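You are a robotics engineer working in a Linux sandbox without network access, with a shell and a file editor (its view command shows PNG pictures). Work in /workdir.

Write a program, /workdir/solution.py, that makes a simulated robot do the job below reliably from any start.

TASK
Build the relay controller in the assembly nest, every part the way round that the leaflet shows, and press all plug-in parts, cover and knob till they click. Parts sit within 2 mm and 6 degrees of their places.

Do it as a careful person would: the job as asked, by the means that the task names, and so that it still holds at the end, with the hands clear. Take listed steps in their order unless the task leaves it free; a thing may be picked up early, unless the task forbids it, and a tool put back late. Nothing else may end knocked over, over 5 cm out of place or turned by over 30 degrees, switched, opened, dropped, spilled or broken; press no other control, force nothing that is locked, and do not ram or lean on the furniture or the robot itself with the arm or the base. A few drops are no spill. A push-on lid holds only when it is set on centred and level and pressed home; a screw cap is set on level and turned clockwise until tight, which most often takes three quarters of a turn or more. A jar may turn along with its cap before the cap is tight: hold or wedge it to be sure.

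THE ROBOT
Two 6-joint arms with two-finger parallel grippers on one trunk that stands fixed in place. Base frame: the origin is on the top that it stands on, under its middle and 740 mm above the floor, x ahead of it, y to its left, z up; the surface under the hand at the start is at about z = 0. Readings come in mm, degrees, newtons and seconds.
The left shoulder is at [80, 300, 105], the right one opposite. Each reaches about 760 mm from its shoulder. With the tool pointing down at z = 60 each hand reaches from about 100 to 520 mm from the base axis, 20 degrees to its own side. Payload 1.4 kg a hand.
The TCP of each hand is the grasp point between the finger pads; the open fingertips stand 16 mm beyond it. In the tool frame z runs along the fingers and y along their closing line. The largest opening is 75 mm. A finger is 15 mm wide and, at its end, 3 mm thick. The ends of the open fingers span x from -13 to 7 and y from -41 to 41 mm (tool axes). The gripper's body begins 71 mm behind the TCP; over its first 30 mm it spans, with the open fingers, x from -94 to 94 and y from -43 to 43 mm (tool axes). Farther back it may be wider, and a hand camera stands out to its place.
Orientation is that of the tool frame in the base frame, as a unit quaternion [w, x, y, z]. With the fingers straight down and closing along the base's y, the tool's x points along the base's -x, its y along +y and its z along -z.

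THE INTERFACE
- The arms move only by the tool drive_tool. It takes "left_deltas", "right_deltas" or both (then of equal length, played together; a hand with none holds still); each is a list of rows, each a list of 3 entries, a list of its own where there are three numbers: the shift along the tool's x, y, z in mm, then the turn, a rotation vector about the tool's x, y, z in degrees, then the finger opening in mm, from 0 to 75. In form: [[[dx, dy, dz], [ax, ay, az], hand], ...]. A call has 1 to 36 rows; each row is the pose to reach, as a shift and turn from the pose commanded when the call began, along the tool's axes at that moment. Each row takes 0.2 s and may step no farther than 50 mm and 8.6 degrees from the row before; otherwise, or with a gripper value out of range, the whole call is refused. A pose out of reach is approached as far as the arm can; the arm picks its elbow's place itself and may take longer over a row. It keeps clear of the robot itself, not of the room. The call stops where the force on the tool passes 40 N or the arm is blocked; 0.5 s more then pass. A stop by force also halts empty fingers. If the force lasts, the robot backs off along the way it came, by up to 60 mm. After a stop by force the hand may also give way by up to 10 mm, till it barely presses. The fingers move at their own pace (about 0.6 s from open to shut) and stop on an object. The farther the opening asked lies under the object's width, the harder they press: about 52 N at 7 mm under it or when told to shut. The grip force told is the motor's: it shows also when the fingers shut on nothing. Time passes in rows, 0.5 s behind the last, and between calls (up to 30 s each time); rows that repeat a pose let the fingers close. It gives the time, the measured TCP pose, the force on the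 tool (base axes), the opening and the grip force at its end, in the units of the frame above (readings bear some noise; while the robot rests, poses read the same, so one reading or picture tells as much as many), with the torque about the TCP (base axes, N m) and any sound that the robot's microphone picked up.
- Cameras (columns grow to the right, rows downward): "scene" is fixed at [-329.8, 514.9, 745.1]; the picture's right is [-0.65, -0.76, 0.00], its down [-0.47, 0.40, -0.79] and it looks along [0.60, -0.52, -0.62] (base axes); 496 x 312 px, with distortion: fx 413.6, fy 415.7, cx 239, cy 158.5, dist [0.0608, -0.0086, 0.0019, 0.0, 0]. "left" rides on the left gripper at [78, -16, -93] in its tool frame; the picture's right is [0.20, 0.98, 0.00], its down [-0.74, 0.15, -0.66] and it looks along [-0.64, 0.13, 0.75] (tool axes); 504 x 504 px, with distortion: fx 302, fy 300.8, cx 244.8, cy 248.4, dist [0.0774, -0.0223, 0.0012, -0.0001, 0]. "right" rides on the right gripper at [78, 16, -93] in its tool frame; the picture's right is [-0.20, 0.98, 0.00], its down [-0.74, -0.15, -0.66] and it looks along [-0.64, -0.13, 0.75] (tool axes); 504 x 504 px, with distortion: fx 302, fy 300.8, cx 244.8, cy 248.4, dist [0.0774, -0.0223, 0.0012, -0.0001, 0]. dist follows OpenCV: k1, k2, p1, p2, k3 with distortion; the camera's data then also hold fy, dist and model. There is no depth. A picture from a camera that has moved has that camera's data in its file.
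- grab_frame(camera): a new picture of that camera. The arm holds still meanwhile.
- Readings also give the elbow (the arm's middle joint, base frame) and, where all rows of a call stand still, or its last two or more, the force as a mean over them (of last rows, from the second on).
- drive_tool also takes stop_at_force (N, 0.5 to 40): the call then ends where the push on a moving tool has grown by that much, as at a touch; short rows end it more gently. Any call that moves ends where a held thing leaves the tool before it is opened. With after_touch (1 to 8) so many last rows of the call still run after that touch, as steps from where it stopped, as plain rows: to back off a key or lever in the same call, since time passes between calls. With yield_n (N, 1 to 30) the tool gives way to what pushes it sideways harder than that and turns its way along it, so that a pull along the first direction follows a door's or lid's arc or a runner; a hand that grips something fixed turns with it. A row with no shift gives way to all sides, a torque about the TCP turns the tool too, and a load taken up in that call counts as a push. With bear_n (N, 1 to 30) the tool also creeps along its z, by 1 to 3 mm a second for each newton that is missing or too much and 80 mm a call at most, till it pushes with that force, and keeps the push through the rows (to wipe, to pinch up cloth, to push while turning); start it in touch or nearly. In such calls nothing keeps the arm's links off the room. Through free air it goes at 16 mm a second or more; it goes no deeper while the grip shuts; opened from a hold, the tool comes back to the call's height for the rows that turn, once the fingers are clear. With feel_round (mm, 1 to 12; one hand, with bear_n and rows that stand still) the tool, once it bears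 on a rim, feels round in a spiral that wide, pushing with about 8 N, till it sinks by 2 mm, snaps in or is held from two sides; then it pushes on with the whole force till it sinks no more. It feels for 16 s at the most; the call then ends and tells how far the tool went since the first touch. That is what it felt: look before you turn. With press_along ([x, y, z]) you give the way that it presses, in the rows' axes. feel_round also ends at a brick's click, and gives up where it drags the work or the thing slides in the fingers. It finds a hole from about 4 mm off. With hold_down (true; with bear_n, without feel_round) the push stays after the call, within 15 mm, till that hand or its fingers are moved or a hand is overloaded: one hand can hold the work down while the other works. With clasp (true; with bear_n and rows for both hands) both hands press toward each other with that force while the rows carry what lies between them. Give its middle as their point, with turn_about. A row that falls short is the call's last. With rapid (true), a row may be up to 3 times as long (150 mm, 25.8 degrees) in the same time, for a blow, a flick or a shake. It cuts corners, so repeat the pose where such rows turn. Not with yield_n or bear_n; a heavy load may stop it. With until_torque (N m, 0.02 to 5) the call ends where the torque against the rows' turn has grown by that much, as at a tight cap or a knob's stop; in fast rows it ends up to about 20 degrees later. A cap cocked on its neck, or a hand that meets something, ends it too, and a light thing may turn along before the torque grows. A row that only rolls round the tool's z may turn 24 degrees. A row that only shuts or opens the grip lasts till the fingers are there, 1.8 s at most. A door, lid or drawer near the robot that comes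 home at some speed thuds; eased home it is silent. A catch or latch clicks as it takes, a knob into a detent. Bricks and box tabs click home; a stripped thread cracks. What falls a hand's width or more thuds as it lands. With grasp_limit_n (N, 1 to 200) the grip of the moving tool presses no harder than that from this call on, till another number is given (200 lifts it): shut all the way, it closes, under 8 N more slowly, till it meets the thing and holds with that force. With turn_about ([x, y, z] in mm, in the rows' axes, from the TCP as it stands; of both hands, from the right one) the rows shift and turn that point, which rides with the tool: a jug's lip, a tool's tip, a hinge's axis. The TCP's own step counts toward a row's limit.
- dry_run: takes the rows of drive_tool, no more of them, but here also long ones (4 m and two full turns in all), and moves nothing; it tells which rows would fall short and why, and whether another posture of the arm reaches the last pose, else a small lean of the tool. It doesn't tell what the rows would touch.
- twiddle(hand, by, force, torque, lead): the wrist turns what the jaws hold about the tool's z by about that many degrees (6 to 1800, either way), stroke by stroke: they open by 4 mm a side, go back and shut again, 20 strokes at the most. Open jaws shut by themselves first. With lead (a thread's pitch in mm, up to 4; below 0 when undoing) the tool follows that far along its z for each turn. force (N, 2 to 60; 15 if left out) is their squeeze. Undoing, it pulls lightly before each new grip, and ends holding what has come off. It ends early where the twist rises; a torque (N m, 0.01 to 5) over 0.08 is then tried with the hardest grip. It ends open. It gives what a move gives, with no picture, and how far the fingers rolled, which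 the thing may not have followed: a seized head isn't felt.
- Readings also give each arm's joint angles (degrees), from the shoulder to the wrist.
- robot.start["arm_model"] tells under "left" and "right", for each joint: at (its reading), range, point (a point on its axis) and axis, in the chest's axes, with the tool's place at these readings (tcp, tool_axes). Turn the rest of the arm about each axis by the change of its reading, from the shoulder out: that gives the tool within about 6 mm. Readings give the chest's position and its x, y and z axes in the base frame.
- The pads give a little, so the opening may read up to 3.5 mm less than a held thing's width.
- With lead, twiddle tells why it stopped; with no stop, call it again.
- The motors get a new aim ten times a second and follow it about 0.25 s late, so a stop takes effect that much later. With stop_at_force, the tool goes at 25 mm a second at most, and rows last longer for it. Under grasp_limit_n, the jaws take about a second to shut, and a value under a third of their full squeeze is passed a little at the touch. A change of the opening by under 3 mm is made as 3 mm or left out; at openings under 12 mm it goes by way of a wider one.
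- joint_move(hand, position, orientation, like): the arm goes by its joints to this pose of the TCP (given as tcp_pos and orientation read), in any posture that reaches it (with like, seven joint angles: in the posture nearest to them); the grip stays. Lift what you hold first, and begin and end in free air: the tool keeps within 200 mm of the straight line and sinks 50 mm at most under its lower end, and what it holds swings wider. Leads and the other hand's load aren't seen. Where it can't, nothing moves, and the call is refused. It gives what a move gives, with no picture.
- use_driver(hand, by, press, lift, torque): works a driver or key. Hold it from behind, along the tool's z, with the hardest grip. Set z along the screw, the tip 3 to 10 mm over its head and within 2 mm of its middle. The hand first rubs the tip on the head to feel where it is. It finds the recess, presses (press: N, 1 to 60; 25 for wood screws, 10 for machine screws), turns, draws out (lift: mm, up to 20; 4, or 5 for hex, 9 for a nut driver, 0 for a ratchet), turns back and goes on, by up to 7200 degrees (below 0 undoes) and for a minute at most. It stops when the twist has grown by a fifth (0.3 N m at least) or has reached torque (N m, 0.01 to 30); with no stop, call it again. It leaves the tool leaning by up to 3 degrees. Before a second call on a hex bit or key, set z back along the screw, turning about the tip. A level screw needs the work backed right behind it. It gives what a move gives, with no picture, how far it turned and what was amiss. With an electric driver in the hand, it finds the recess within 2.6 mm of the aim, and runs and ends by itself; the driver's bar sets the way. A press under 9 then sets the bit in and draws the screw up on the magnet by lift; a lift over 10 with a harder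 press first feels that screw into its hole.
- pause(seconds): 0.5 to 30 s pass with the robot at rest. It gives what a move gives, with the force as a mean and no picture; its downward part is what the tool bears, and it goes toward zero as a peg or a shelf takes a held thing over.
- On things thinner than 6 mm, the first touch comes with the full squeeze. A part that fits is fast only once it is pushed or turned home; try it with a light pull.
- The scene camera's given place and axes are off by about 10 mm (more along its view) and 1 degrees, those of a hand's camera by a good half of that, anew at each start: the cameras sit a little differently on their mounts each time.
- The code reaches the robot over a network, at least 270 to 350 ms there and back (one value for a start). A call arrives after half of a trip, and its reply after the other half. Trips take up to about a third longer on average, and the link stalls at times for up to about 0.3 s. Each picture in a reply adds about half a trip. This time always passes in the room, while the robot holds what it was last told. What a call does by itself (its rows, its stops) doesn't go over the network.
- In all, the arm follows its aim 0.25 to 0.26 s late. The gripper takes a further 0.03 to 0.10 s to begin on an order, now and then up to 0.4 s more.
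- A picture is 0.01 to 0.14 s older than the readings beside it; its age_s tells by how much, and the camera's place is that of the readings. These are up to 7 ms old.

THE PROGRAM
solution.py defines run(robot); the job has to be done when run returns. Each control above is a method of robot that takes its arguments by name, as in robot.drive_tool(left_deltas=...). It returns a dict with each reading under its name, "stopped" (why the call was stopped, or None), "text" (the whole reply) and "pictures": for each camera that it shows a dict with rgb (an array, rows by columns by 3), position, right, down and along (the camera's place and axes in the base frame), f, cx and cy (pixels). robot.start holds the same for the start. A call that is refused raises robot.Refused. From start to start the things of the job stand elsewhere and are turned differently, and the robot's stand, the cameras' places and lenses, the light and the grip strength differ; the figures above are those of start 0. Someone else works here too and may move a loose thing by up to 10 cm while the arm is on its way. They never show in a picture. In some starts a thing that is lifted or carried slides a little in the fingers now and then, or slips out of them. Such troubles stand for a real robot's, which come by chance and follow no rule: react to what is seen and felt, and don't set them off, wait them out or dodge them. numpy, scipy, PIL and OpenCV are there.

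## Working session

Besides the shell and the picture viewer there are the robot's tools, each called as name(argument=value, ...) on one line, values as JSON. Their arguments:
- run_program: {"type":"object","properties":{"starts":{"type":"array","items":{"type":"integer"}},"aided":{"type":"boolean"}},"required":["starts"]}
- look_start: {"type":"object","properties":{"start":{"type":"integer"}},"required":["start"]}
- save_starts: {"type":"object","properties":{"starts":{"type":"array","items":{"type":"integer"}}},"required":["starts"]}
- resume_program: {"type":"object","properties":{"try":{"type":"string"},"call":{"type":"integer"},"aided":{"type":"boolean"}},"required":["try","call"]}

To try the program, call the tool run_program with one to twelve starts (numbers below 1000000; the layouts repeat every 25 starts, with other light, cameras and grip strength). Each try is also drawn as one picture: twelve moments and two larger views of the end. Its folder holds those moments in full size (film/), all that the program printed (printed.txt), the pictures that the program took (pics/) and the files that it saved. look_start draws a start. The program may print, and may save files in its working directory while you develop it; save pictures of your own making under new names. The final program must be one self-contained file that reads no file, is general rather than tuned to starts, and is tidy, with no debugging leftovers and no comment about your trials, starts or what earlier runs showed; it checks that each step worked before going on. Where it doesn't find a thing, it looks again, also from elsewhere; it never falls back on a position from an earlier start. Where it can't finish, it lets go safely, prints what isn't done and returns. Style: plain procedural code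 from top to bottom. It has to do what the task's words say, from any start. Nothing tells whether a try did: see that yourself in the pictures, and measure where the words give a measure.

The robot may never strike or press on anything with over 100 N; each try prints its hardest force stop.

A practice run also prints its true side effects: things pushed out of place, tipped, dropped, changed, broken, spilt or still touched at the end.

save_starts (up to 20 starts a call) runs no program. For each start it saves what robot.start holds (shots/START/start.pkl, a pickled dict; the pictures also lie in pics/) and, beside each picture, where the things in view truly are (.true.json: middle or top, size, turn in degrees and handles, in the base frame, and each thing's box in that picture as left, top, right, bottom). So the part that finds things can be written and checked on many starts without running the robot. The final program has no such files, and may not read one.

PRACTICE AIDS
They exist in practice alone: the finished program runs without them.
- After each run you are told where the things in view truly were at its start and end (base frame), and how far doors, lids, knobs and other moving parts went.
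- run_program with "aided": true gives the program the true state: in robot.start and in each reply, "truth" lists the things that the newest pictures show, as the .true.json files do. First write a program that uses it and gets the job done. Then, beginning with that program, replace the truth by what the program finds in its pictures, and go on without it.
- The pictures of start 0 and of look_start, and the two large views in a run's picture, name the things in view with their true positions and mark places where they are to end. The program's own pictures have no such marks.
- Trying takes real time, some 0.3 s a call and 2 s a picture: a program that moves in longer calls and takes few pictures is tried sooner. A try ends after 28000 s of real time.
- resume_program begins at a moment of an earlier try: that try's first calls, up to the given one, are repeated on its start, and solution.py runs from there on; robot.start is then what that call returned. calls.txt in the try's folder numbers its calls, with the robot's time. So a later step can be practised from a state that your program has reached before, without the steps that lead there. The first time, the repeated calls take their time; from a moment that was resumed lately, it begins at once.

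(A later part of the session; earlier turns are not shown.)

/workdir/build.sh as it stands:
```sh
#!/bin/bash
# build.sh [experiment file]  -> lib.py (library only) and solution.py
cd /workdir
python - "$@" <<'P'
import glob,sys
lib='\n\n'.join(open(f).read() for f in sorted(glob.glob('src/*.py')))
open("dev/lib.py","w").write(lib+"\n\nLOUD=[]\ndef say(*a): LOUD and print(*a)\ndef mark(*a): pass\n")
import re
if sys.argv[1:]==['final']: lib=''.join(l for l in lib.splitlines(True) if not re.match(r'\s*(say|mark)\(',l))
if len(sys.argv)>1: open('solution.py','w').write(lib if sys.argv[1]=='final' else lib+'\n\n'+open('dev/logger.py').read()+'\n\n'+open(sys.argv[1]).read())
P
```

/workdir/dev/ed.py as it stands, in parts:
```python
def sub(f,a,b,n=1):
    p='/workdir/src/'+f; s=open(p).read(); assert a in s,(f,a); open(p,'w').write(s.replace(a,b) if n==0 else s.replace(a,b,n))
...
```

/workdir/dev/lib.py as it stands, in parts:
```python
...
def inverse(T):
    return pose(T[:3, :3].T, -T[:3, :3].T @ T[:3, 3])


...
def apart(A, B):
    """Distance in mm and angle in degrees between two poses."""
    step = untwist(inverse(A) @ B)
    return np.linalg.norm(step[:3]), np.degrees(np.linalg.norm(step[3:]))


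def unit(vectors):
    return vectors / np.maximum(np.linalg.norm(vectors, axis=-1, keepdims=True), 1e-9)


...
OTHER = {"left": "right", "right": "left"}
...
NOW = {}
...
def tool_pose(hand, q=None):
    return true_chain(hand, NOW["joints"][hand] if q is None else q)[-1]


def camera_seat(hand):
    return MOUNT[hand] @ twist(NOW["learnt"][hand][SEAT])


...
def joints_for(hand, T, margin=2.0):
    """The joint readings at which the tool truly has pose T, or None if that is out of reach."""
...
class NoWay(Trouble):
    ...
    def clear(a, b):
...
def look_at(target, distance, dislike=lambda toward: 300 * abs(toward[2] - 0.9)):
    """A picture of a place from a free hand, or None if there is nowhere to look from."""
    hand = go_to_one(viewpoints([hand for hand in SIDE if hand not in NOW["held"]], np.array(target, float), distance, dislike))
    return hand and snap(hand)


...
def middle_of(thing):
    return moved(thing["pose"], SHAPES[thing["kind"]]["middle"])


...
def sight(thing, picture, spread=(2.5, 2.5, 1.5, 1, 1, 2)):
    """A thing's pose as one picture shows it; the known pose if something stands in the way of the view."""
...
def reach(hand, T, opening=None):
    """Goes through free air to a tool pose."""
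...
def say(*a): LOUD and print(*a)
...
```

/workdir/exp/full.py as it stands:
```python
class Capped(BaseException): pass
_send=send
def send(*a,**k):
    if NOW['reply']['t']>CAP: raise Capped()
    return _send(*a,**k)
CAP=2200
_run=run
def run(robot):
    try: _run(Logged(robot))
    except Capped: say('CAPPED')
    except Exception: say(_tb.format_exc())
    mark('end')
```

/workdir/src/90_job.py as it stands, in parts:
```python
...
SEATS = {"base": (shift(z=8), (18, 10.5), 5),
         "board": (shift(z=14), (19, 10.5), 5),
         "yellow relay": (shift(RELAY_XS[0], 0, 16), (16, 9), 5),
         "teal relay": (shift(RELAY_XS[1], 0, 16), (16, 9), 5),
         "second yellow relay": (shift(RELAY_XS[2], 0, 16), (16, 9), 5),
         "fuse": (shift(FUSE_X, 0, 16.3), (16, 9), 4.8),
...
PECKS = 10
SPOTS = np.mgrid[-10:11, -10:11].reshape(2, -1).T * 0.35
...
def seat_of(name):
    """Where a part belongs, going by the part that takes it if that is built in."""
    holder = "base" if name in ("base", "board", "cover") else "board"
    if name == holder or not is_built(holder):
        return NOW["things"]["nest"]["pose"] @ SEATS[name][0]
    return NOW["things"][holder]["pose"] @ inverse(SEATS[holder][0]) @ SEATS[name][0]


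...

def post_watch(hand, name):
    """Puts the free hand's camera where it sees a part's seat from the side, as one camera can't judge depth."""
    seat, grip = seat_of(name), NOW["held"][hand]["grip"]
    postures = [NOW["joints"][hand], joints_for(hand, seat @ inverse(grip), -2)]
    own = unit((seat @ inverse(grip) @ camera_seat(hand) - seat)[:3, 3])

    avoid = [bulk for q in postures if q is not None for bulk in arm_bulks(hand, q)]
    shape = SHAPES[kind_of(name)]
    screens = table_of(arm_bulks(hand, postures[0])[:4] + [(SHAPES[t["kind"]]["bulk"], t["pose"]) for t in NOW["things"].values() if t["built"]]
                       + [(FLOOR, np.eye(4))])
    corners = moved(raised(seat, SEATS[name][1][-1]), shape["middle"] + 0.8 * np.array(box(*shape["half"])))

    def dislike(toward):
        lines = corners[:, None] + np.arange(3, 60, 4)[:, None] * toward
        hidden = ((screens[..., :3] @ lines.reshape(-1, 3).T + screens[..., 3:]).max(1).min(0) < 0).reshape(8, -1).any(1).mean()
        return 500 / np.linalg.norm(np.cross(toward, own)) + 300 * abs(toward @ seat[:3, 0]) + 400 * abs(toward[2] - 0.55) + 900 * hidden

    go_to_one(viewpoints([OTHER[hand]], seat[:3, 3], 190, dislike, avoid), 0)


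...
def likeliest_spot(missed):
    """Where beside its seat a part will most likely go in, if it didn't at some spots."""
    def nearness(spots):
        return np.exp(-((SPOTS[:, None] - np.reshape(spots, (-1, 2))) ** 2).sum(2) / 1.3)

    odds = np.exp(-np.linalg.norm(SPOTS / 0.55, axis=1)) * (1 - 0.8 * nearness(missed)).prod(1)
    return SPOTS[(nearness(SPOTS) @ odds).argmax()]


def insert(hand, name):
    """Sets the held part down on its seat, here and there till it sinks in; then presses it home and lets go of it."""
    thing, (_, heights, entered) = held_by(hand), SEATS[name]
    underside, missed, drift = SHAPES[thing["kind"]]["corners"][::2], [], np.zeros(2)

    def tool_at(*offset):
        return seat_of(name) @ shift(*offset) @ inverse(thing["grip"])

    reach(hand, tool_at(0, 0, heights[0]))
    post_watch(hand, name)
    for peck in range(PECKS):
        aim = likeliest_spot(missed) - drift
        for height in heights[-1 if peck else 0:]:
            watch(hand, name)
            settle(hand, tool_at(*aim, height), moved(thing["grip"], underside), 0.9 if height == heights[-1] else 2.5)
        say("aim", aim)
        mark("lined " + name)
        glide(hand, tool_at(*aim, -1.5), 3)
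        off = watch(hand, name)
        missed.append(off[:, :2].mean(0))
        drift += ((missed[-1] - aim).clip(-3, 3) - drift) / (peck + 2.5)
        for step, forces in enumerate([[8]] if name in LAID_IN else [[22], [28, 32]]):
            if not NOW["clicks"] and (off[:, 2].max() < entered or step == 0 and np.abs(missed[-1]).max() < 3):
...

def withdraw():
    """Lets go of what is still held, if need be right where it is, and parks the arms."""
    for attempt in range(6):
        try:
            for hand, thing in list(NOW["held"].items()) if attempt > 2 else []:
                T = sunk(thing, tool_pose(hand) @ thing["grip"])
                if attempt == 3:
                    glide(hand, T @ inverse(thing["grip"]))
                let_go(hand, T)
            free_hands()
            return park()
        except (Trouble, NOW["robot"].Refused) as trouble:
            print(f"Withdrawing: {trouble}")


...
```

```bash
cd /workdir/dev; python - <<'E'
from ed import *
f='../src/90_job.py'
import inspect
print(inspect.getsource(sub))
E
cat t_plan.py | head -60; cat ../src/40_vision.py
```

```text
def sub(f,a,b,n=1):
    p='/workdir/src/'+f; s=open(p).read(); assert a in s,(f,a); open(p,'w').write(s.replace(a,b) if n==0 else s.replace(a,b,n))

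from dbg import *
import lay; lay.SH['rework bin']='bin'
from lay import things
import pickle
KIND={'yellow':'yellow relay','teal':'teal relay','green':'green plug','orange':'orange plug'}
def setup(n,seed=0):
    class R: start=pickle.load(open(f'/workdir/shots/{n}/start.pkl','rb'))
    begin(R); ch=np.random.default_rng(seed)
    for h in SIDE: NOW['joints'][h]=NOW['command'][h]=PARKINGS[0]; NOW['gap'][h]=0
    for k,t in things(n):
        kind=KIND.get(k,k); name=kind if kind not in NOW['things'] else 'second '+kind
        x,y,z=t['centre']; yaw=t['yaw']
        if kind in TOPPLERS:
            rest=RESTS[kind][ch.integers(2)]; T=shift(x,y,max(t['foot_top_z'][0],z-7.5))@yawed(yaw)@shift(*-moved(rest,SHAPES[kind]['corners'].mean(0))[:2])@rest
        else: T=shift(x,y,t['foot_top_z'][0])@yawed(yaw)@shift(4.35*(kind=='base'))
        record(name,T)
    tray=NOW['things']['tray']['pose']
    if 'leaflet' in NOW['things']:
        l=NOW['things']['leaflet']['pose']
        if l[:3,0]@tray[:3,0]<0: tray=tray@yawed(180)
    elif tray[0,1]<0: tray=tray@yawed(180)
    record('nest',tray@shift(-270))
    if 'leaflet' not in NOW['things']: record('leaflet',tray@shift(-250,300))
def aside(name,log):
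    th=NOW['things'][name]; ways=ways_to_take(th,th['pose'])[:12]
    mv=ways and plan_move(th,ways,seat_of(name),SEATS[name][1][0])
    if mv: log.append('move' +('z' if mv[0]['cost']>=80 else '')); record(name,mv[1]); return True
    d=plan_drag(th)
    if d: log.append('drag%d'%lean_of(d[1])); record(name,shift(*(.55 if name=="cover" else .8)*d[2])@th['pose']); return True
    log.append('STUCK')
def post(name,way):
    hand=way['hand']; th=NOW['things'][name]; th.update(grip=inverse(way['tool']),width=way['width']); NOW['held'][hand]=th
    NOW['joints'][hand]=joints_for(hand,raised(seat_of(name),SEATS[name][1][0])@way['tool']); NOW['gap'][hand]=way['width']; follow_hands(); got=[]
    def trav(h,q,o=None):
        if not any(route(h,q,m) is not None for m in (22,14,8)): raise NoWay()
        got.append((h,q))
    lib.travel=trav
    try:
        post_watch(hand,name); h,q=got[0]; eye=(inverse(seat_of(name))@tool_pose(h,q)@camera_seat(h))[:3,3]; own=(way['tool']@camera_seat(hand))[:3,3]
        r=(np.linalg.norm(eye),np.degrees(np.arccos(unit(eye)@unit(own))),np.degrees(np.arcsin(unit(eye)[2])),abs(unit(eye)[0]),1)
    except IndexError: r=(0,0,0,0,0)
    NOW['held'].clear(); NOW['joints'][hand]=PARKINGS[0]; NOW['gap'][hand]=0; return r
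if __name__=='__main__':
  for n in map(int,sys.argv[1:]):
    setup(n); nest=NOW['things']['nest']['pose']; out=[]; zone=table_of([(KEEP_FREE,nest)]); t00=time.time(); V=[]; C=[]
    for name in PARTS[1:]:
        log=[]
        while name in NOW['things'] and len(log)<4 and leeway([(SHAPES[kind_of(name)]['bulk'],NOW['things'][name]['pose'])],zone)<0 and aside(name,log): pass
        if log and log!=['move']: out.append('clear %s:%s'%(name,','.join(log)))
    for name in PARTS:
        t0=time.time(); log=[]
        if name not in NOW['things']: out.append(name+'?'); record(name,shift(0,0,0)@free_places(dict(kind=kind_of(name)),RESTS[kind_of(name)][0])[0])
        p=middle_of(NOW['things'][name])
        for _ in range(10):
            th=NOW['things'][name]; plan=plan_carry(th,ways_to_take(th,th['pose']),seat_of(name),SEATS[name][1][0])
            if plan or not aside(name,log): break
        if log or time.time()-t0>8: out.append('%s(%d,%d):%s %.0fs'%(name,*p[:2],','.join(log),time.time()-t0))
        if plan: w=plan[2] or plan[0]; V.append(post(name,w)); C.append(round(seating_strain(th,w,seat_of(name),SEATS[name][1][0])))
        record(name,seat_of(name))['built']=True
    V=np.array(V); print(n,'%.0fs'%(time.time()-t00),'; '.join(out),'| view far %d angle %d elev %d x %.1f routes %d'%(V[:,0].max(),V[:,1].min(),V[:,2].max(),V[:,3].max(),V[:,4].min()),C,flush=True)
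# ---------------------------------------------------------------- seeing
# A picture is the robot's dict with a few more entries. A scene is a list of (shape, pose).

def project(picture, points):
    """Pixels of points given in the camera's frame."""
    depth = np.maximum(points[..., 2], 1)
    x, y = points[..., 0] / depth, points[..., 1] / depth
    k1, k2, p1, p2 = picture["dist"][:4]
    r = np.minimum(x * x + y * y, 2.0)
    gain = 1 + k1 * r + k2 * r * r
    return np.stack([picture["f"] * (x * gain + 2 * p1 * x * y + p2 * (r + 2 * x * x)) + picture["cx"],
                     picture["fy"] * (y * gain + p1 * (r + 2 * y * y) + 2 * p2 * x * y) + picture["cy"]], -1)


def rays(picture, pixels):
    """Directions in the camera's frame, with z = 1, of some pixels."""
    lens = np.array([[picture["f"], 0, picture["cx"]], [0, picture["fy"], picture["cy"]], [0, 0, 1]])
    flat = cv2.undistortPoints(np.array(pixels, float).reshape(-1, 1, 2), lens, np.array(picture["dist"], float))[:, 0]
    return np.column_stack([flat, np.ones(len(flat))])


def camera_pose(picture):
    return tool_pose(picture["hand"], picture["joints"]) @ camera_seat(picture["hand"])


def cast(scene, directions):
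    """Depth, paint, face normal and scene index of what rays meet; the scene is in the camera's frame."""
    count = len(directions)
    nearness, paint = np.full(count, 1e-6, np.float32), np.zeros(count, int)
    normal, owner = np.zeros((count, 3)), np.full(count, -1)
    columns = directions.T.astype(np.float32)
    for index, (shape, T) in enumerate(scene):
        planes = shape["planes"] @ inverse(T)
        scaled = (planes[..., :3] / -planes[..., 3:]).astype(np.float32)
        front, solids = planes[..., 3] > 0, np.arange(len(planes))[:, None]
        sides = []
        for side, filler in ((front, 9), (~front & planes[..., :3].any(2), -9)):
            order = np.argsort(~side, 1, "stable")[:, :max(1, side.sum(1).max())]
            rows = np.where(side[solids, order, None], scaled[solids, order], np.float32([0, 0, filler]))
            sides.append((order, (rows.reshape(-1, 3) @ columns).reshape(*order.shape, count)))
        enter = sides[0][1].min(1)
        enter[(enter < sides[1][1].max(1)) | (enter > 1)] = 0
        hit = np.flatnonzero(enter.max(0) > nearness)
        solid = enter[:, hit].argmax(0)
        nearness[hit], owner[hit], paint[hit] = enter[solid, hit], index, shape["paint"][solid]
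        normal[hit] = planes[solid, sides[0][0][solid, sides[0][1][solid, :, hit].argmin(1)], :3]
    return 1 / nearness, paint, normal, owner


def overlapping(picture, scene, pixels):
    """Those members of a scene in the camera's frame that may show among some pixels."""
    low, high = pixels.min(0) - 6, pixels.max(0) + 6
    kept = []
    for shape, T in scene:
        corners = moved(T, shape["corners"])
        outline = project(picture, corners)
        if corners[:, 2].max() > 0 and (corners[:, 2].min() < 10 or (outline.max(0) > low).all() and (outline.min(0) < high).all()):
            kept.append((shape, T))
    return kept


def edge_samples(picture, shape, T, others):
    """Points on those edges of a shape that should show, with the change across each of colour and of tint alone."""
    dots = shape["dots"]
    points, tangents = moved(T, dots[:, :3]), dots[:, 3:6] @ T[:3, :3].T
    pixels = project(picture, points)
    along = project(picture, points + 0.1 * tangents) - pixels
    scale = np.linalg.norm(along, axis=1) * 10
    inside = (points[:, 2] > 20) & (pixels > 4).all(1) & (pixels < np.array(picture["rgb"].shape[1::-1]) - 5).all(1)
    run = np.cumsum(inside * scale * np.linalg.norm(np.diff(dots[:, :3], axis=0, prepend=0), axis=1).clip(0, 3))
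    spaced = np.diff(run // max(2.5, run[-1] / 2500), prepend=-1) > 0
    index = np.flatnonzero(inside & spaced & (dots[:, 6] * scale > 0.9))
    index = index[~picture["covered"][pixels[index, 1].astype(int), pixels[index, 0].astype(int)]]
    if len(index) < 6:
        return None
    scene = [(shape, T)] + overlapping(picture, others, pixels[index])
    index = index[cast(scene, points[index] / points[index, 2:])[0] > points[index, 2] - 0.25]
    if len(index) < 6:
        return None
    across = unit(along[index])[:, ::-1] * (-1, 1)
    sight, aside = points[index] / points[index, 2:], np.column_stack([across, np.zeros(len(index))]) / picture["f"]
    (depth_a, paint_a, normal_a, owner_a), (depth_b, paint_b, normal_b, owner_b) = (cast(scene, sight + s * aside) for s in (-0.4, 0.4))
    coloured = paint_a != paint_b
    folded = ((normal_a * normal_b).sum(1) < 0.85) | (np.abs(depth_a - depth_b) > 2.5)
    width = np.where(coloured, 1.4, 3.0)[:, None]
    alone = (cast(scene, sight - width * aside)[1] == paint_a) & (cast(scene, sight + width * aside)[1] == paint_b)
    keep = (coloured | folded) & alone & ((owner_a == 0) | (owner_b == 0))
    if keep.sum() < 6:
        return None
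    change = PALETTE[paint_b[keep]] - PALETTE[paint_a[keep]]
    tint = change - change.mean(1, keepdims=True)
    return dict(points=dots[index[keep], :3], pixels=pixels[index[keep]], across=across[keep], coloured=coloured[keep],
                changes=np.stack([unit(change), 1.3 * unit(tint) * (np.linalg.norm(tint, axis=1, keepdims=True) > 25)], 2))


def find_edges(picture, samples, reach):
    """Adds to each sample the offsets and strengths of the best edges within reach pixels across it."""
    offsets = np.arange(-reach - 1, reach + 1.01, 0.5)
    line = samples["pixels"][:, None] + samples["across"][:, None] * offsets[:, None]
    along = samples["across"][:, None, ::-1] * (1, -1)
    profile = sum(cv2.remap(picture["colour"], (line + k * along).astype(np.float32), None, cv2.INTER_CUBIC,
                            borderMode=cv2.BORDER_REPLICATE) for k in (-1, 0, 1)) / 3
    slope = (profile[:, 3:] + profile[:, 2:-1] - profile[:, 1:-2] - profile[:, :-3]) / 2
    offsets = (offsets[3:] + offsets[:-3]) / 2
    score = np.where(samples["coloured"][:, None], (slope @ samples["changes"]).max(2), np.linalg.norm(slope, axis=2))
    middle = score[:, 1:-1]
    peaks = np.where((middle > score[:, :-2]) & (middle >= score[:, 2:]) & (middle > 2), middle, 0)
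    best, row = np.argsort(-peaks, 1)[:, :4], np.arange(len(peaks))[:, None]
    a, b, c = score[row, best], score[row, best + 1], score[row, best + 2]
    samples["offsets"] = offsets[best + 1] + 0.5 * np.clip(0.5 * (a - c) / np.minimum(a - 2 * b + c, -1e-6), -0.5, 0.5)
    strength = peaks[row, best]
    samples["strength"] = strength / (strength.max(1, keepdims=True) + 1e-6) * strength / (strength + 8)


def match_edges(samples, expected, width):
    """For each sample, the offset of the edge that it most likely belongs to, and how sure that is."""
    weights = samples["strength"] * np.exp(-0.5 * ((samples["offsets"] - expected[:, None]) / width) ** 2)
    total = weights.sum(1)
    return (weights * samples["offsets"]).sum(1) / (total + 1e-12), total / (total + 0.1)


def edge_term(view, shape, frame, local, width, play, signs=(1,)):
    """What a view, a (picture, camera pose, scene of other things), tells of a shape at frame @ local; None if it doesn't show.

    play is how far the shape may seem off in this view alone: mm in any direction, mm along the line of sight, and degrees.
    signs tell how each of the unknown twists of frame moves the shape in this view.
    """
    picture, camera, others = view
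    back = inverse(camera)
    carrier = back @ frame
    samples = edge_samples(picture, shape, carrier @ local, [(s, back @ P) for s, P in others])
    if samples is None:
        return None
    find_edges(picture, samples, int(2.5 * width + 1))
    points = moved(local, samples["points"])
    seen = moved(carrier, points)
    pull = np.column_stack([samples["across"], -(samples["across"] * seen[:, :2]).sum(1) / seen[:, 2]])
    pull = pull * picture["f"] / seen[:, 2:] @ carrier[:3, :3]
    sight = np.append(unit(inverse(carrier)[:3, 3]), (0, 0, 0)) * play[1]
    return dict(picture=picture, seen=carrier, local=local, samples=samples, slopes=np.hstack([pull, np.cross(points, pull)]),
                play=np.diag(variances([play[0]] * 3 + [play[2]] * 3)) + np.outer(sight, sight), mixing=np.kron(signs, np.eye(6)),
                step=np.zeros(6), before=np.zeros(6))


def best_step(terms, stiffness, state, width):
    """The step of the unknown twists, which now stand at state, that draws all terms' shapes best onto their edges."""
    for narrow in np.linspace(width, 0.55 * width, 5):
        matrix, vector = stiffness, -stiffness @ state
        for term in terms:
            slopes = term["slopes"]
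            target, weight = match_edges(term["samples"], slopes @ term["step"], narrow)
            weight = weight * np.where(term["samples"]["coloured"], 1, 0.5) / (4 * max(narrow, 0.6) ** 2)
            term["matrix"], term["vector"] = slopes.T @ (slopes * weight[:, None]), slopes.T @ (weight * target)
            soften = np.linalg.inv(np.eye(6) + term["matrix"] @ term["play"])
            term["firm"], term["pull"] = soften @ term["matrix"], soften @ (term["vector"] + term["matrix"] @ term["before"])
            matrix, vector = matrix + term["mixing"].T @ term["firm"] @ term["mixing"], vector + term["mixing"].T @ term["pull"]
        step = np.linalg.solve(matrix, vector)
        for term in terms:
            term["offset"] = term["play"] @ (term["pull"] - term["firm"] @ term["mixing"] @ step)
            term["step"] = term["mixing"] @ step + term["offset"] - term["before"]
    return step


def sighting_of(term):
    """What is kept of a term: its equations, and how many of the sought edge points were found."""
    found = match_edges(term["samples"], term["slopes"] @ term["step"], 0.6)[1][term["samples"]["coloured"]]
    return dict({key: term[key] for key in ("view", "seen", "local", "matrix", "vector")}, found=found.sum(), sought=len(found) + 3,
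                hand=term["picture"]["hand"], joints=term["picture"]["joints"])


def share_found(sightings):
    return sum(s["found"] for s in sightings) / max(1, sum(s["sought"] for s in sightings))


def least_share(sightings):
    """The share of the edges that were found in the worst of those views that show enough of them."""
    return min([s["found"] / s["sought"] for s in sightings if s["sought"] > 18], default=share_found(sightings))


def fit(views, shape, T, spread, widths=(4, 2, 1.2, 0.8), frame=None, play=(1, 0, 0.3)):
    """Draws a shape onto the edges in some views. spread tells how far T may be off, in mm and degrees along the axes of frame.

    Gives the pose, the share of the edges that were found, and a sighting for each view that shows the shape.
    """
    frame = pose(None, moved(T, shape["middle"])) if frame is None else frame
    local, state, offsets = inverse(frame) @ T, np.zeros(6), np.zeros((len(views), 6))
    for width in widths:
        terms = [edge_term(view, shape, frame @ twist(state) @ twist(offset), local, width, play if len(views) > 1 else (0, 0, 0))
                 for view, offset in zip(views, offsets)]
        terms = [dict(term, view=k, before=offsets[k].copy()) for k, term in enumerate(terms) if term]
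        if not terms:
            return T, 0.0, []
        state = untwist(twist(state) @ twist(best_step(terms, np.diag(1 / variances(spread)), state, width)))
        for term in terms:
            offsets[term["view"]] = term["offset"]
    sightings = [sighting_of(term) for term in terms]
    return frame @ twist(state) @ local, share_found(sightings), sightings


# Ranges of hue (degrees), saturation and brightness of each paint, once the colours are balanced on the mat.
TINTS = {"mat": (152, 190, 0.115, 0.4, 65, 235), "pale": (-99, 399, -1, 0.13, 95, 999), "dark": (-99, 399, -1, 2, -99, 92),
         "yellow": (39, 62, 0.3, 2, 70, 999), "orange": (11, 38, 0.35, 2, 50, 999), "red": (-14, 10, 0.4, 2, 50, 999),
         "teal": (175, 192, 0.41, 2, 55, 999), "green": (115, 155, 0.37, 2, 40, 999), "pcb": (154, 174, 0.38, 2, 40, 220),
         "blue": (196, 226, 0.36, 2, 52, 999), "pink": (-45, -6, 0.1, 0.4, 110, 999), "grey": (190, 270, -1, 0.4, -99, 160)}


def tint_table():
    """For 64 levels of red, green and blue: the odds, from 0 to 255, of each paint."""
    levels = np.arange(64, dtype=np.float32) * 5 + 2.5
    hue, saturation, value = cv2.cvtColor(np.array(np.meshgrid(levels, levels, levels, indexing="ij")).reshape(3, 1, -1).T.copy(),
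                                          cv2.COLOR_RGB2HSV)[:, 0].T
    odds = np.ones((len(hue), len(PAINTS)))
    for paint, ranges in TINTS.items():
        for k, (level, soft) in enumerate([((hue + 60) % 360 - 60, 6), (saturation, 0.07), (value, 40)]):
            odds[:, PAINTS.index(paint)] *= np.clip(np.minimum(level - ranges[2 * k], ranges[2 * k + 1] - level) / soft + 0.5, 0, 1)
    odds[:, PAINTS.index("dark")] *= 1 - 0.7 * odds[:, 3:9].max(1)
    odds[:, PAINTS.index("grey")] = odds[:, [PAINTS.index("grey"), PAINTS.index("dark")]].max(1)
    odds[:, PAINTS.index("hole")] = odds[:, PAINTS.index("dark")]
    odds[:, PAINTS.index("steel")] = odds[:, PAINTS.index("digits")] = np.maximum(1 - odds[:, 3:11].max(1) - 0.7 * odds[:, 0], 0)
    return (odds * 255).astype(np.uint8)


TINT_TABLE = tint_table()


def outline_mask(picture, placed, grow=0):
    """The pixels covered by some (bulk, pose in the world)."""
    mask = np.zeros(picture["rgb"].shape[:2], np.uint8)
    back = inverse(camera_pose(picture))
    for bulk, T in placed:
        x, y, z = (back @ T @ bulk["middle"])[:3]
        for cloud in bulk["clouds"] if max(abs(x), abs(y)) - z < 1.5 * bulk["radius"] else []:
            points = moved(back @ T, cloud)
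            if points[:, 2].min() < 40:
                points = np.vstack([(points[::3, None] + (points - points[::3, None]) * part).reshape(-1, 3) for part in (0.25, 0.5, 0.75, 1)])
            points = points[(points[:, 2] > 15) & (np.abs(points[:, :2]).max(1) < 3 * points[:, 2])]
            if len(points):
                cv2.fillConvexPoly(mask, cv2.convexHull(project(picture, points).round().astype(np.int32)), 1)
    return cv2.dilate(mask, np.ones((2 * grow + 1, 2 * grow + 1), np.uint8)) > 0


def cover_robot(picture):
    """Marks where the robot shows in a picture: all of it as hidden, and as covered but for its fingers and what lies behind a held thing."""
    back = inverse(camera_pose(picture))
    depth = min([(back @ tool_pose(hand))[2, 3] for hand in NOW["held"]], default=np.inf)
    seen, covering = [], [(FIXTURES, np.eye(4))]
    for hand, (q, gap) in picture["hands"].items():
        frames = true_chain(hand, q)
        gripper = gripper_bulks(hand, frames[-1], gap)
        body = gripper[4:5] + link_bulks(frames)[:4] if hand == picture["hand"] else gripper[4:] + link_bulks(frames)
        seen += gripper[:4] + body
        covering += [(bulk, T) for bulk, T in body if (back @ T @ bulk["middle"])[2] < depth]
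    picture["covered"] = outline_mask(picture, covering, 2)
    picture["robot"] = picture["hidden"] = picture["covered"] | outline_mask(picture, seen, 3)


def develop(picture, hand):
    """Adds the joint angles at a picture, its colours balanced on the mat, and the odds of each paint."""
    flange = pose(nearest_rotation(np.column_stack([picture[key] for key in ("right", "down", "along")])), picture["position"])
    colour = picture["rgb"].astype(np.float32)
    red, green, blue = colour[::4, ::4].reshape(-1, 3).T
    mat = (red > 0.62 * green) & (red < 0.86 * green) & (blue > 0.87 * green) & (blue < 1.06 * green) & (green > 80)
    if mat.mean() > 0.04:
        NOW["balance"][hand] = PALETTE[0] / np.median([red[mat], green[mat], blue[mat]], 1)
    colour *= NOW["balance"][hand].astype(np.float32)
    levels = np.minimum(cv2.GaussianBlur(colour, (3, 3), 0.6) // 5, 63).astype(int)
    joints = dict(NOW["joints"], **{hand: unchain(hand, flange @ inverse(MOUNT[hand]), slack=1)})
    picture = dict(picture, hand=hand, joints=joints[hand], hands={h: (joints[h], NOW["gap"][h]) for h in SIDE},
                   colour=colour, odds=TINT_TABLE[levels @ (4096, 64, 1)])
    picture["ground"] = picture["odds"][..., 0]
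    cover_robot(picture)
    return picture


def snap(hand):
    return develop(NOW["robot"].grab_frame(camera=hand)["pictures"][hand], hand)


def add_patches(shape, count=60):
    """Points on a shape's faces with their paints, and points that lie just outside its outline."""
    chance = np.random.default_rng(0)
    found = []
    for direction in unit(np.array(box(1, 1.1, 1.2) + [(0.1, 0, 1), (1, 0.1, 0), (-1, 0.1, 0)])):
        eye = pose(Rotation.align_vectors([-direction], [(0, 0, 1)])[0].as_matrix(), shape["middle"] + 20 * shape["radius"] * direction)
        aims = moved(inverse(eye), chance.uniform(shape["corners"][0], shape["corners"][-1], (300, 3)))
        depth, paint, normal, owner = cast([(shape, inverse(eye))], aims / aims[:, 2:])
        rows = np.column_stack([moved(eye, aims / aims[:, 2:] * depth[:, None]), normal @ eye[:3, :3].T, paint])
        found.append(rows[(owner == 0) & (rows[:, 5] > -0.5)])
    found = np.vstack(found)
    found = found[(found[:, 6] != PAINTS.index("steel")) | (shape is SHAPES["display"])]
    weight = np.bincount(found[:, 6].astype(int))[found[:, 6].astype(int)] ** -0.5
    shape["patches"] = found[chance.choice(len(found), count, replace=False, p=weight / weight.sum())]
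    gap, halo = 1.5 + 0.04 * shape["radius"], []
    for axis, a, b in itertools.product(range(3), (-1, 1), (-1, 1)):
        first, second = np.eye(3)[(axis + 1) % 3] * a, np.eye(3)[(axis + 2) % 3] * b
        number = int(1.5 + 7 * shape["half"][axis] / shape["radius"])
        for along in (np.arange(number) + 0.5) / number * 2 - 1:
            halo.append([*(shape["middle"] + (first + second) * (shape["half"] + gap) + np.eye(3)[axis] * along * shape["half"]), *first, *second])
    shape["halo"] = np.array(halo)


def likeness(pictures, shape, poses):
    """From -1 to 1: how well the colours in some pictures agree with a shape at each of several poses."""
    patches, halo = shape["patches"], shape["halo"]
    points = np.vstack([patches[:, :3], halo[:, :3]]).T.astype(np.float32)
    paints, inner = patches[:, 6].astype(int), len(patches)
    main = np.bincount(paints).argmax()
    total, trust = np.zeros(len(poses)), np.zeros(len(poses))
    for picture in pictures:
        local = (inverse(camera_pose(picture)) @ poses).astype(np.float32)
        middle = local[:, :3, :3] @ shape["middle"] + local[:, :3, 3]
        near = np.flatnonzero((np.abs(middle[:, :2]).max(1) < 0.85 * middle[:, 2] + shape["radius"]) & (middle[:, 2] > 20))
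        R = local[near, :3, :3]
        seen = (R @ points).transpose(0, 2, 1) + local[near, None, :3, 3]
        pixels = (project(picture, seen) + 0.5).astype(np.int32)
        column, row = pixels[..., 0].clip(0, 503), pixels[..., 1].clip(0, 503)
        shown = (column == pixels[..., 0]) & (row == pixels[..., 1]) & (seen[..., 2] > 15) & ~picture["hidden"][row, column]
        eye = unit(-(middle[near, None] @ R)[:, 0])
        facing = np.clip(eye @ patches[:, 3:6].T * 2.5 - 0.25, 0, 1)
        edge = (eye @ halo[:, 3:6].T) * (eye @ halo[:, 6:].T) < 0
        odds = picture["odds"]
        inside = odds[row[:, :inner], column[:, :inner], paints] / 127.5 - 1
        outside = (picture["ground"][row[:, inner:], column[:, inner:]] - odds[row[:, inner:], column[:, inner:], main].astype(float)) / 255
        score, share = 0, 1
        for value, weight, known, part in [(inside, facing, shown[:, :inner], 0.6), (outside, edge, shown[:, inner:], 0.4)]:
            score = score + part * (value * weight * known).sum(1) / ((weight * known).sum(1) + 1e-6)
            share = share * (weight * known).sum(1) / (weight.sum(1) + 1e-6)
        total[near] += score * share * (2 + score) ** 2
        trust[near] += share * (2 + score) ** 2
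    return total / np.maximum(trust + 0.6, 5.0)


def support(spots, kind):
    """The height of what a thing would lie on at some spots: the nest, the tray or the mat."""
    heights = np.zeros(len(spots))
    for thing in [NOW["things"][name] for name in ("nest", "tray") if name in NOW["things"] and name != kind]:
        inside = (SHAPES[thing["kind"]]["half"] - np.abs(moved(inverse(thing["pose"]), spots[:, :3])))[:, :2].min(1)
        heights += np.clip(0.5 + inside / 20, 0, 1) * 2 * SHAPES[thing["kind"]]["half"][2]
    return heights


def hunt(pictures, kind, near=None, slack=(4, 4), tries=3000, keep=30):
    """Likely poses of a thing that is at rest, the best first, with their likeness.

    near is a (place, radius) to search in; slack lets the height and the tilt differ, in mm and degrees.
    """
    shape, chance = SHAPES[kind], NOW["chance"]
    paint = PAINTS.index(TELLTALE[kind])
    rests = np.array(RESTS[kind])[np.where(chance.random(tries) < 0.6, chance.integers(2, size=tries), chance.integers(6, size=tries)) % len(RESTS[kind])]
    marks = shape["patches"][shape["patches"][:, 6] == paint][:, :3]
    marks = (rests[:, :3, :3] @ marks[chance.integers(len(marks), size=tries), :, None])[..., 0] + rests[:, :3, 3]
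    sights = [np.zeros((0, 7))]
    for picture in pictures:
        _, blobs, stats, _ = cv2.connectedComponentsWithStats(((picture["odds"][..., paint] > 140) & ~picture["hidden"]).astype(np.uint8))
        rows, columns = np.nonzero(blobs)
        area = stats[blobs[rows, columns], cv2.CC_STAT_AREA]
        pick = chance.permutation(np.flatnonzero(area > 5))[:20000]
        if len(pick):
            camera = camera_pose(picture)
            directions = rays(picture, np.column_stack([columns[pick], rows[pick]])) @ camera[:3, :3].T
            sights.append(np.column_stack([np.tile(camera[:3, 3], (len(pick), 1)), directions, area[pick] ** -0.6 * len(area) / len(pick)]))
    sights = np.vstack(sights)
    ground = sights[:, :2] + sights[:, 3:5] * (marks[:, 2].mean() - sights[:, 2:3]) / np.minimum(sights[:, 5:6], -1e-3)
    centre, radius = near or ((350, 0), 900)
    sights = sights[np.linalg.norm(ground - centre[:2], axis=1) < radius + shape["radius"]]
    if not len(sights):
        return []
    sights = sights[chance.choice(len(sights), tries, p=sights[:, 6] / sights[:, 6].sum())]
    states = np.zeros((tries, 6))
    for _ in range(2):
        spots = sights[:, :3] + sights[:, 3:6] * (marks[:, 2:] + states[:, 2:3] - sights[:, 2:3]) / sights[:, 5:6]
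        states[:, 2] = support(spots, kind)
    middles = rests[:, :3, :3] @ shape["middle"] + rests[:, :3, 3]
    states[:, 5] = chance.uniform(-np.pi, np.pi, tries)
    states[:, :2] = (spots + Rotation.from_rotvec(states[:, 3:]).apply(middles - marks))[:, :2]

    def rate(states, rests):
        poses = np.tile(np.eye(4), (len(states), 1, 1))
        poses[:, :3, :3] = Rotation.from_euler("xyz", states[:, 3:]).as_matrix() @ rests[:, :3, :3]
        poses[:, :3, 3] = states[:, :3] - poses[:, :3, :3] @ shape["middle"]
        poses[:, 2, 3] += rests[:, 2, :3] @ shape["middle"] + rests[:, 2, 3]
        strain = ((states[:, 2] - support(states, kind)) / slack[0]) ** 2 + (np.degrees(states[:, 3:5]) ** 2).sum(1) / slack[1] ** 2
        strain += 3 * (np.abs(rests[:, 2, 0]) < 0.5) * (kind in TOPPLERS)
        return poses, likeness(pictures, shape, poses) - 0.02 * strain - (np.linalg.norm(states[:, :2] - centre[:2], axis=1) > radius)

    best = np.argsort(-rate(states, rests)[1])[:keep]
    states, rests = states[best], rests[best]
    stride = 2.5 + 0.04 * shape["radius"]
    scale = np.array([stride, stride, slack[0] / 2, *np.radians([slack[1] / 2] * 2), 1.2 * stride / shape["radius"]])
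    for size in (1.5, 1, 0.7, 0.5, 0.3):
        tried = states[:, None] + chance.normal(size=(len(states), 20, 6)) * scale * size * (np.arange(20) > 0)[:, None]
        poses, scores = rate(tried.reshape(-1, 6), np.repeat(rests, 20, 0))
        best = scores.reshape(-1, 20).argmax(1) + 20 * np.arange(len(states))
        states, poses, scores = tried.reshape(-1, 6)[best], poses[best], scores[best]
    likely = []
    for k in np.argsort(-scores):
        if all(mm > 0.3 * shape["radius"] or degrees > 25 for mm, degrees in (apart(poses[k], T) for T, _ in likely)):
            likely.append((poses[k], scores[k]))
    return likely


TELLTALE = {"nest": "dark", "base": "grey", "board": "blue", "cover": "blue", "yellow relay": "yellow", "teal relay": "teal",
            "fuse": "red", "orange plug": "orange", "green plug": "green", "display": "pcb", "knob": "pale", "tray": "pink",
            "bin": "dark", "leaflet": "pale"}
TOPPLERS = ("yellow relay", "teal relay", "fuse", "orange plug", "green plug")
LYING = [pitched(-90), pitched(90)] + [hinge(0, np.radians(angle)) for angle in (0, 90, 180, 270)]
RESTS = {kind: [raised(T, -moved(T, shape["corners"])[:, 2].min()) for T in LYING] if kind in TOPPLERS else [np.eye(4)]
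         for kind, shape in SHAPES.items()}
for each in SHAPES.values():
    add_patches(each)
SHAPES["leaflet"].update(
    patches=np.array([(x, -96.5 + 0.5075 * z, z, 0, -0.89, 0.45, PAINTS.index("pale")) for z in (3, 9, 20, 45) for x in np.linspace(-205, 205, 21)]),
    halo=np.array([(x, y, 0, 0, 0, 1, 0, 0, -1) for x, y in [*itertools.product(np.linspace(-205, 205, 15), (-102, -115)),
                                                           *itertools.product((-230, -217, 217, 230), (-98, -92, -86, -80))]]))
```

```bash
cd /workdir/dev; python - <<'E'
from ed import *
f='90_job.py'
sub(f,'''def post_watch(hand, name):
    """Puts the free hand's camera where it sees a part's seat from the side, as one camera can't judge depth."""
    seat, grip = seat_of(name), NOW["held"][hand]["grip"]
    postures = [NOW["joints"][hand], joints_for(hand, seat @ inverse(grip), -2)]
    own = unit((seat @ inverse(grip) @ camera_seat(hand) - seat)[:3, 3])

''','''def post_watch(hand, name, elsewhere=False):
    """Puts the free hand's camera where it sees a part's seat from the side, as one camera can't judge depth."""
    seat, grip = seat_of(name), NOW["held"][hand]["grip"]
    postures = [NOW["joints"][hand], joints_for(hand, seat @ inverse(grip), -2)]
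    own = unit((seat @ inverse(grip) @ camera_seat(hand) - seat)[:3, 3])
    former = unit((tool_pose(OTHER[hand]) @ camera_seat(OTHER[hand]) - seat)[:3, 3]) * elsewhere
''')
sub(f,'''        return 500 / np.linalg.norm(np.cross(toward, own)) + 300 * abs(toward @ seat[:3, 0]) + 400 * abs(toward[2] - 0.55) + 900 * hidden
''','''        return (500 / np.linalg.norm(np.cross(toward, own)) + 300 * abs(toward @ seat[:3, 0]) + 400 * abs(toward[2] - 0.55)
                + 900 * hidden + 3000 * max(0, toward @ former - 0.8))
''')
sub(f,'''np.linalg.norm(SPOTS / 0.55, axis=1))''','''np.linalg.norm(SPOTS, axis=1) / (0.55 + NOW["doubt"] / 30))''')
sub(f,'''    reach(hand, tool_at(0, 0, heights[0]))
    post_watch(hand, name)
    for peck in range(PECKS):
        aim = likeliest_spot(missed) - drift
''','''    reach(hand, tool_at(0, 0, heights[0]))
    for peck in range(PECKS):
        if peck in (0, 5):
            post_watch(hand, name, elsewhere=peck > 0)
            missed.clear()
        aim = likeliest_spot(missed) - drift
''')
sub(f,'''def withdraw():''','''def sits_in_nest():
    """Looks whether the finished controller still sits down between the nest's stops."""
    nest, cover = NOW["things"]["nest"], NOW["things"]["cover"]
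    try:
        picture = look_at(middle_of(cover), 250, lambda toward: 300 * abs(toward[2] - 0.75))
        say("sits", picture and apart(sight(nest, picture) @ SEATS["cover"][0], sight(cover, picture)))
        return picture is not None and apart(sight(nest, picture) @ SEATS["cover"][0], sight(cover, picture))[0] < 5
    except (Trouble, NOW["robot"].Refused):
        return False


def withdraw():''')
sub(f,'''    withdraw()
    print("Not built in: " + ", ".join(left) if left else "The relay controller is built.")''','''    if left:
        print("Not built in: " + ", ".join(left))
    elif sits_in_nest():
        print("The relay controller is built.")
    else:
        print("All parts are built in, but the controller isn't seen to sit down in the nest.")
    withdraw()''')
E
cd ..; grep -n "PECKS" src/*.py; ./build.sh exp/full.py; cd dev; (timeout 560 python t_plan.py 0 1 2 3 4 5 6 7 8 9 10 11 12 > /tmp/p1.txt 2>&1 &) ; timeout 560 python t_plan.py 13 14 15 16 17 18 19 20 21 22 23 24 > /tmp/p2.txt 2>&1; sleep 20; cat /tmp/p1.txt /tmp/p2.txt | cut -c1-330
```

```text
src/90_job.py:18:PECKS = 10
src/90_job.py:197:    for peck in range(PECKS):
0 23s display(401,-479):move 1s; orange plug(461,-321):move 2s; green plug(175,-241):movez 1s | view far 285 angle 49 elev 59 x 0.8 routes 1 [33, 23, 5, 18, 20, 49, 4, 27, 37, 11, 20]
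1 19s green plug? | view far 361 angle 61 elev 37 x 0.9 routes 1 [48, 8, 0, 13, 15, 46, 10, 24, 6, 34, 31]
2 21s fuse(95,-119):movez 1s; display(344,-206):move 1s; cover(775,286):drag50,move 1s | view far 285 angle 37 elev 39 x 0.9 routes 1 [32, 8, 0, 11, 11, 51, 4, 18, 22, 17, 20]
3 25s clear yellow relay:movez; board(620,334):move 0s; teal relay(110,192):movez 1s; cover(772,282):drag75,drag56,drag50,drag50,drag42,drag42,drag42,drag29,drag29,move 2s; knob(231,-240):move 2s; orange plug(179,222):movez 2s | view far 285 angle 37 elev 38 x 0.9 routes 1 [35, 8, 0, 11, 11, 62, 4, 6, 5, 34]
4 20s board(650,398):move 1s; fuse?; green plug(258,72):movez 1s | view far 361 angle 30 elev 67 x 0.9 routes 1 [32, 8, 16, 11, 11, 51, 4, 45, 6, 20, 18]
5 21s clear fuse:movez; orange plug(423,42):move 1s; green plug(397,278):move 2s | view far 285 angle 62 elev 63 x 0.9 routes 1 [32, 8, 0, 11, 11, 46, 12, 27, 16, 5, 5]
6 28s base(171,75):move 2s; board(399,302):move 1s; yellow relay(539,-391):move 1s; orange plug(284,-529):move 1s | view far 285 angle 60 elev 40 x 0.7 routes 1 [33, 23, 5, 20, 20, 49, 4, 27, 33, 11, 15]
7 22s second yellow relay(502,149):movez 1s; fuse(431,90):move 1s; cover(768,303):move 1s; green plug(310,274):movez 1s | view far 361 angle 29 elev 38 x 0.9 routes 1 [32, 52, 5, 11, 11, 62, 4, 18, 41, 5, 34]
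8 21s clear yellow relay:movez; fuse(53,-94):movez 1s; cover(799,255):drag56,drag50,move 1s | view far 361 angle 28 elev 45 x 0.9 routes 1 [35, 52, 0, 11, 37, 51, 4, 20, 6, 5, 16]
9 27s base(230,137):move 3s; teal relay(762,-305):drag56,drag42,drag29,move 2s; second yellow relay(475,-469):movez 1s; fuse(445,-343):move 1s; display(781,-450):drag68,drag68,drag56,drag42,move 1s; knob(744,-120):drag68,drag62,drag50,drag42,drag42,drag29,drag29 2s; orange plug(534,-196):move 1s; green plug(359,-320):move 1s | v
10 21s clear teal relay:movez; fuse?; cover(622,215):drag29 0s; knob(311,-157):move 2s; green plug(482,124):move 1s | view far 285 angle 37 elev 31 x 0.9 routes 1 [32, 8, 0, 11, 11, 51, 4, 45, 15, 5, 18]
11 26s second yellow relay?; orange plug(98,-115):movez 1s; green plug(220,-122):move 1s | view far 285 angle 71 elev 39 x 0.8 routes 1 [32, 23, 5, 20, 21, 49, 4, 27, 6, 13, 20]
12 19s second yellow relay?; cover(540,592):move 1s; knob(435,125):move 2s; orange plug(430,257):movez 1s; green plug(115,185):movez 1s | view far 285 angle 58 elev 37 x 0.9 routes 1 [12, 8, 0, 11, 11, 40, 4, 15, 6, 34, 34]
13 21s teal relay(199,-302):movez 1s; knob(535,-336):drag14 1s; orange plug(440,-231):movez 1s | view far 285 angle 71 elev 72 x 0.9 routes 1 [32, 23, 5, 18, 37, 57, 4, 27, 6, 13, 20]
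14 22s board(614,331):move 0s; teal relay(136,168):move 1s; second yellow relay(284,210):move 1s; fuse(220,242):move 1s; cover(709,204):move 1s; green plug(353,284):move 1s | view far 285 angle 37 elev 39 x 0.9 routes 1 [35, 8, 5, 11, 11, 51, 28, 20, 6, 5, 18]
15 31s base(264,378):move 1s; display(278,-406):move 1s; green plug(145,-239):drag14,movez 2s | view far 285 angle 62 elev 39 x 0.8 routes 1 [32, 8, 0, 15, 15, 46, 10, 27, 13, 20, 38]
16 22s fuse(282,254):move 2s; cover(665,295):move 1s | view far 360 angle 31 elev 45 x 0.9 routes 1 [35, 52, 0, 11, 11, 51, 10, 20, 41, 5, 16]
17 24s board(637,308):move 1s; teal relay(475,127):move 3s; cover(805,235):drag68,drag62,drag56,drag50,drag50,drag42,drag42,drag42,drag29,drag29 1s | view far 361 angle 34 elev 45 x 0.9 routes 1 [32, 8, 0, 16, 11, 62, 10, 6, 5, 16]
18 25s clear yellow relay:movez; board(618,335):move 0s; cover(783,263):drag56,drag50,move 1s; orange plug(23,97):move 2s; green plug(529,171):movez 1s | view far 360 angle 31 elev 38 x 0.9 routes 1 [32, 8, 0, 11, 11, 46, 4, 22, 41, 5, 20]
19 22s yellow relay(422,236):move 1s; display(491,-232):move 1s | view far 361 angle 62 elev 38 x 0.9 routes 1 [48, 8, 0, 13, 15, 46, 4, 15, 6, 17, 5]
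20 28s base(178,236):move 1s; yellow relay(573,-301):movez 1s; teal relay?; fuse(91,-143):movez 1s; display(152,17):move 1s; orange plug(150,-243):drag14 1s | view far 285 angle 66 elev 49 x 0.8 routes 1 [32, 8, 0, 18, 15, 59, 9, 21, 13, 20, 15]
21 20s board(576,290):move 0s; teal relay?; teal relay(398,36):move 2s; cover(797,282):drag68,drag62,drag56,drag50,drag50,drag42,drag42,drag42,drag29,drag29 1s | view far 361 angle 37 elev 31 x 0.9 routes 1 [32, 8, 16, 11, 11, 51, 4, 6, 5, 20]
22 30s cover(495,267):move 2s; knob(216,-142):move 3s; orange plug(388,-496):movez 1s | view far 285 angle 71 elev 59 x 0.8 routes 1 [32, 23, 5, 20, 20, 47, 4, 23, 28, 11, 34]
23 26s clear green plug:drag0,drag0; base(177,164):move 2s; knob(405,-289):move 2s | view far 360 angle 75 elev 44 x 0.8 routes 1 [32, 11, 0, 15, 15, 46, 4, 27, 15, 38, 15]
24 22s teal relay(420,69):move 1s; second yellow relay(80,149):move 1s; cover(752,252):drag50,drag50,move 1s; green plug(364,-219):move 1s | view far 360 angle 40 elev 39 x 0.9 routes 1 [35, 39, 5, 11, 11, 51, 10, 20, 22, 5, 18]
```

```bash
cd /workdir; sed -i 's/^CAP=2200/CAP=2600/' exp/full.py; ./build.sh exp/full.py; rm -rf src_r25; cp -r src src_r25; python -c "import ast;ast.parse(open('solution.py').read())"
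df -h /workdir | tail -1
```

```text
/dev/vda        252G   13G   69G  16% /
```

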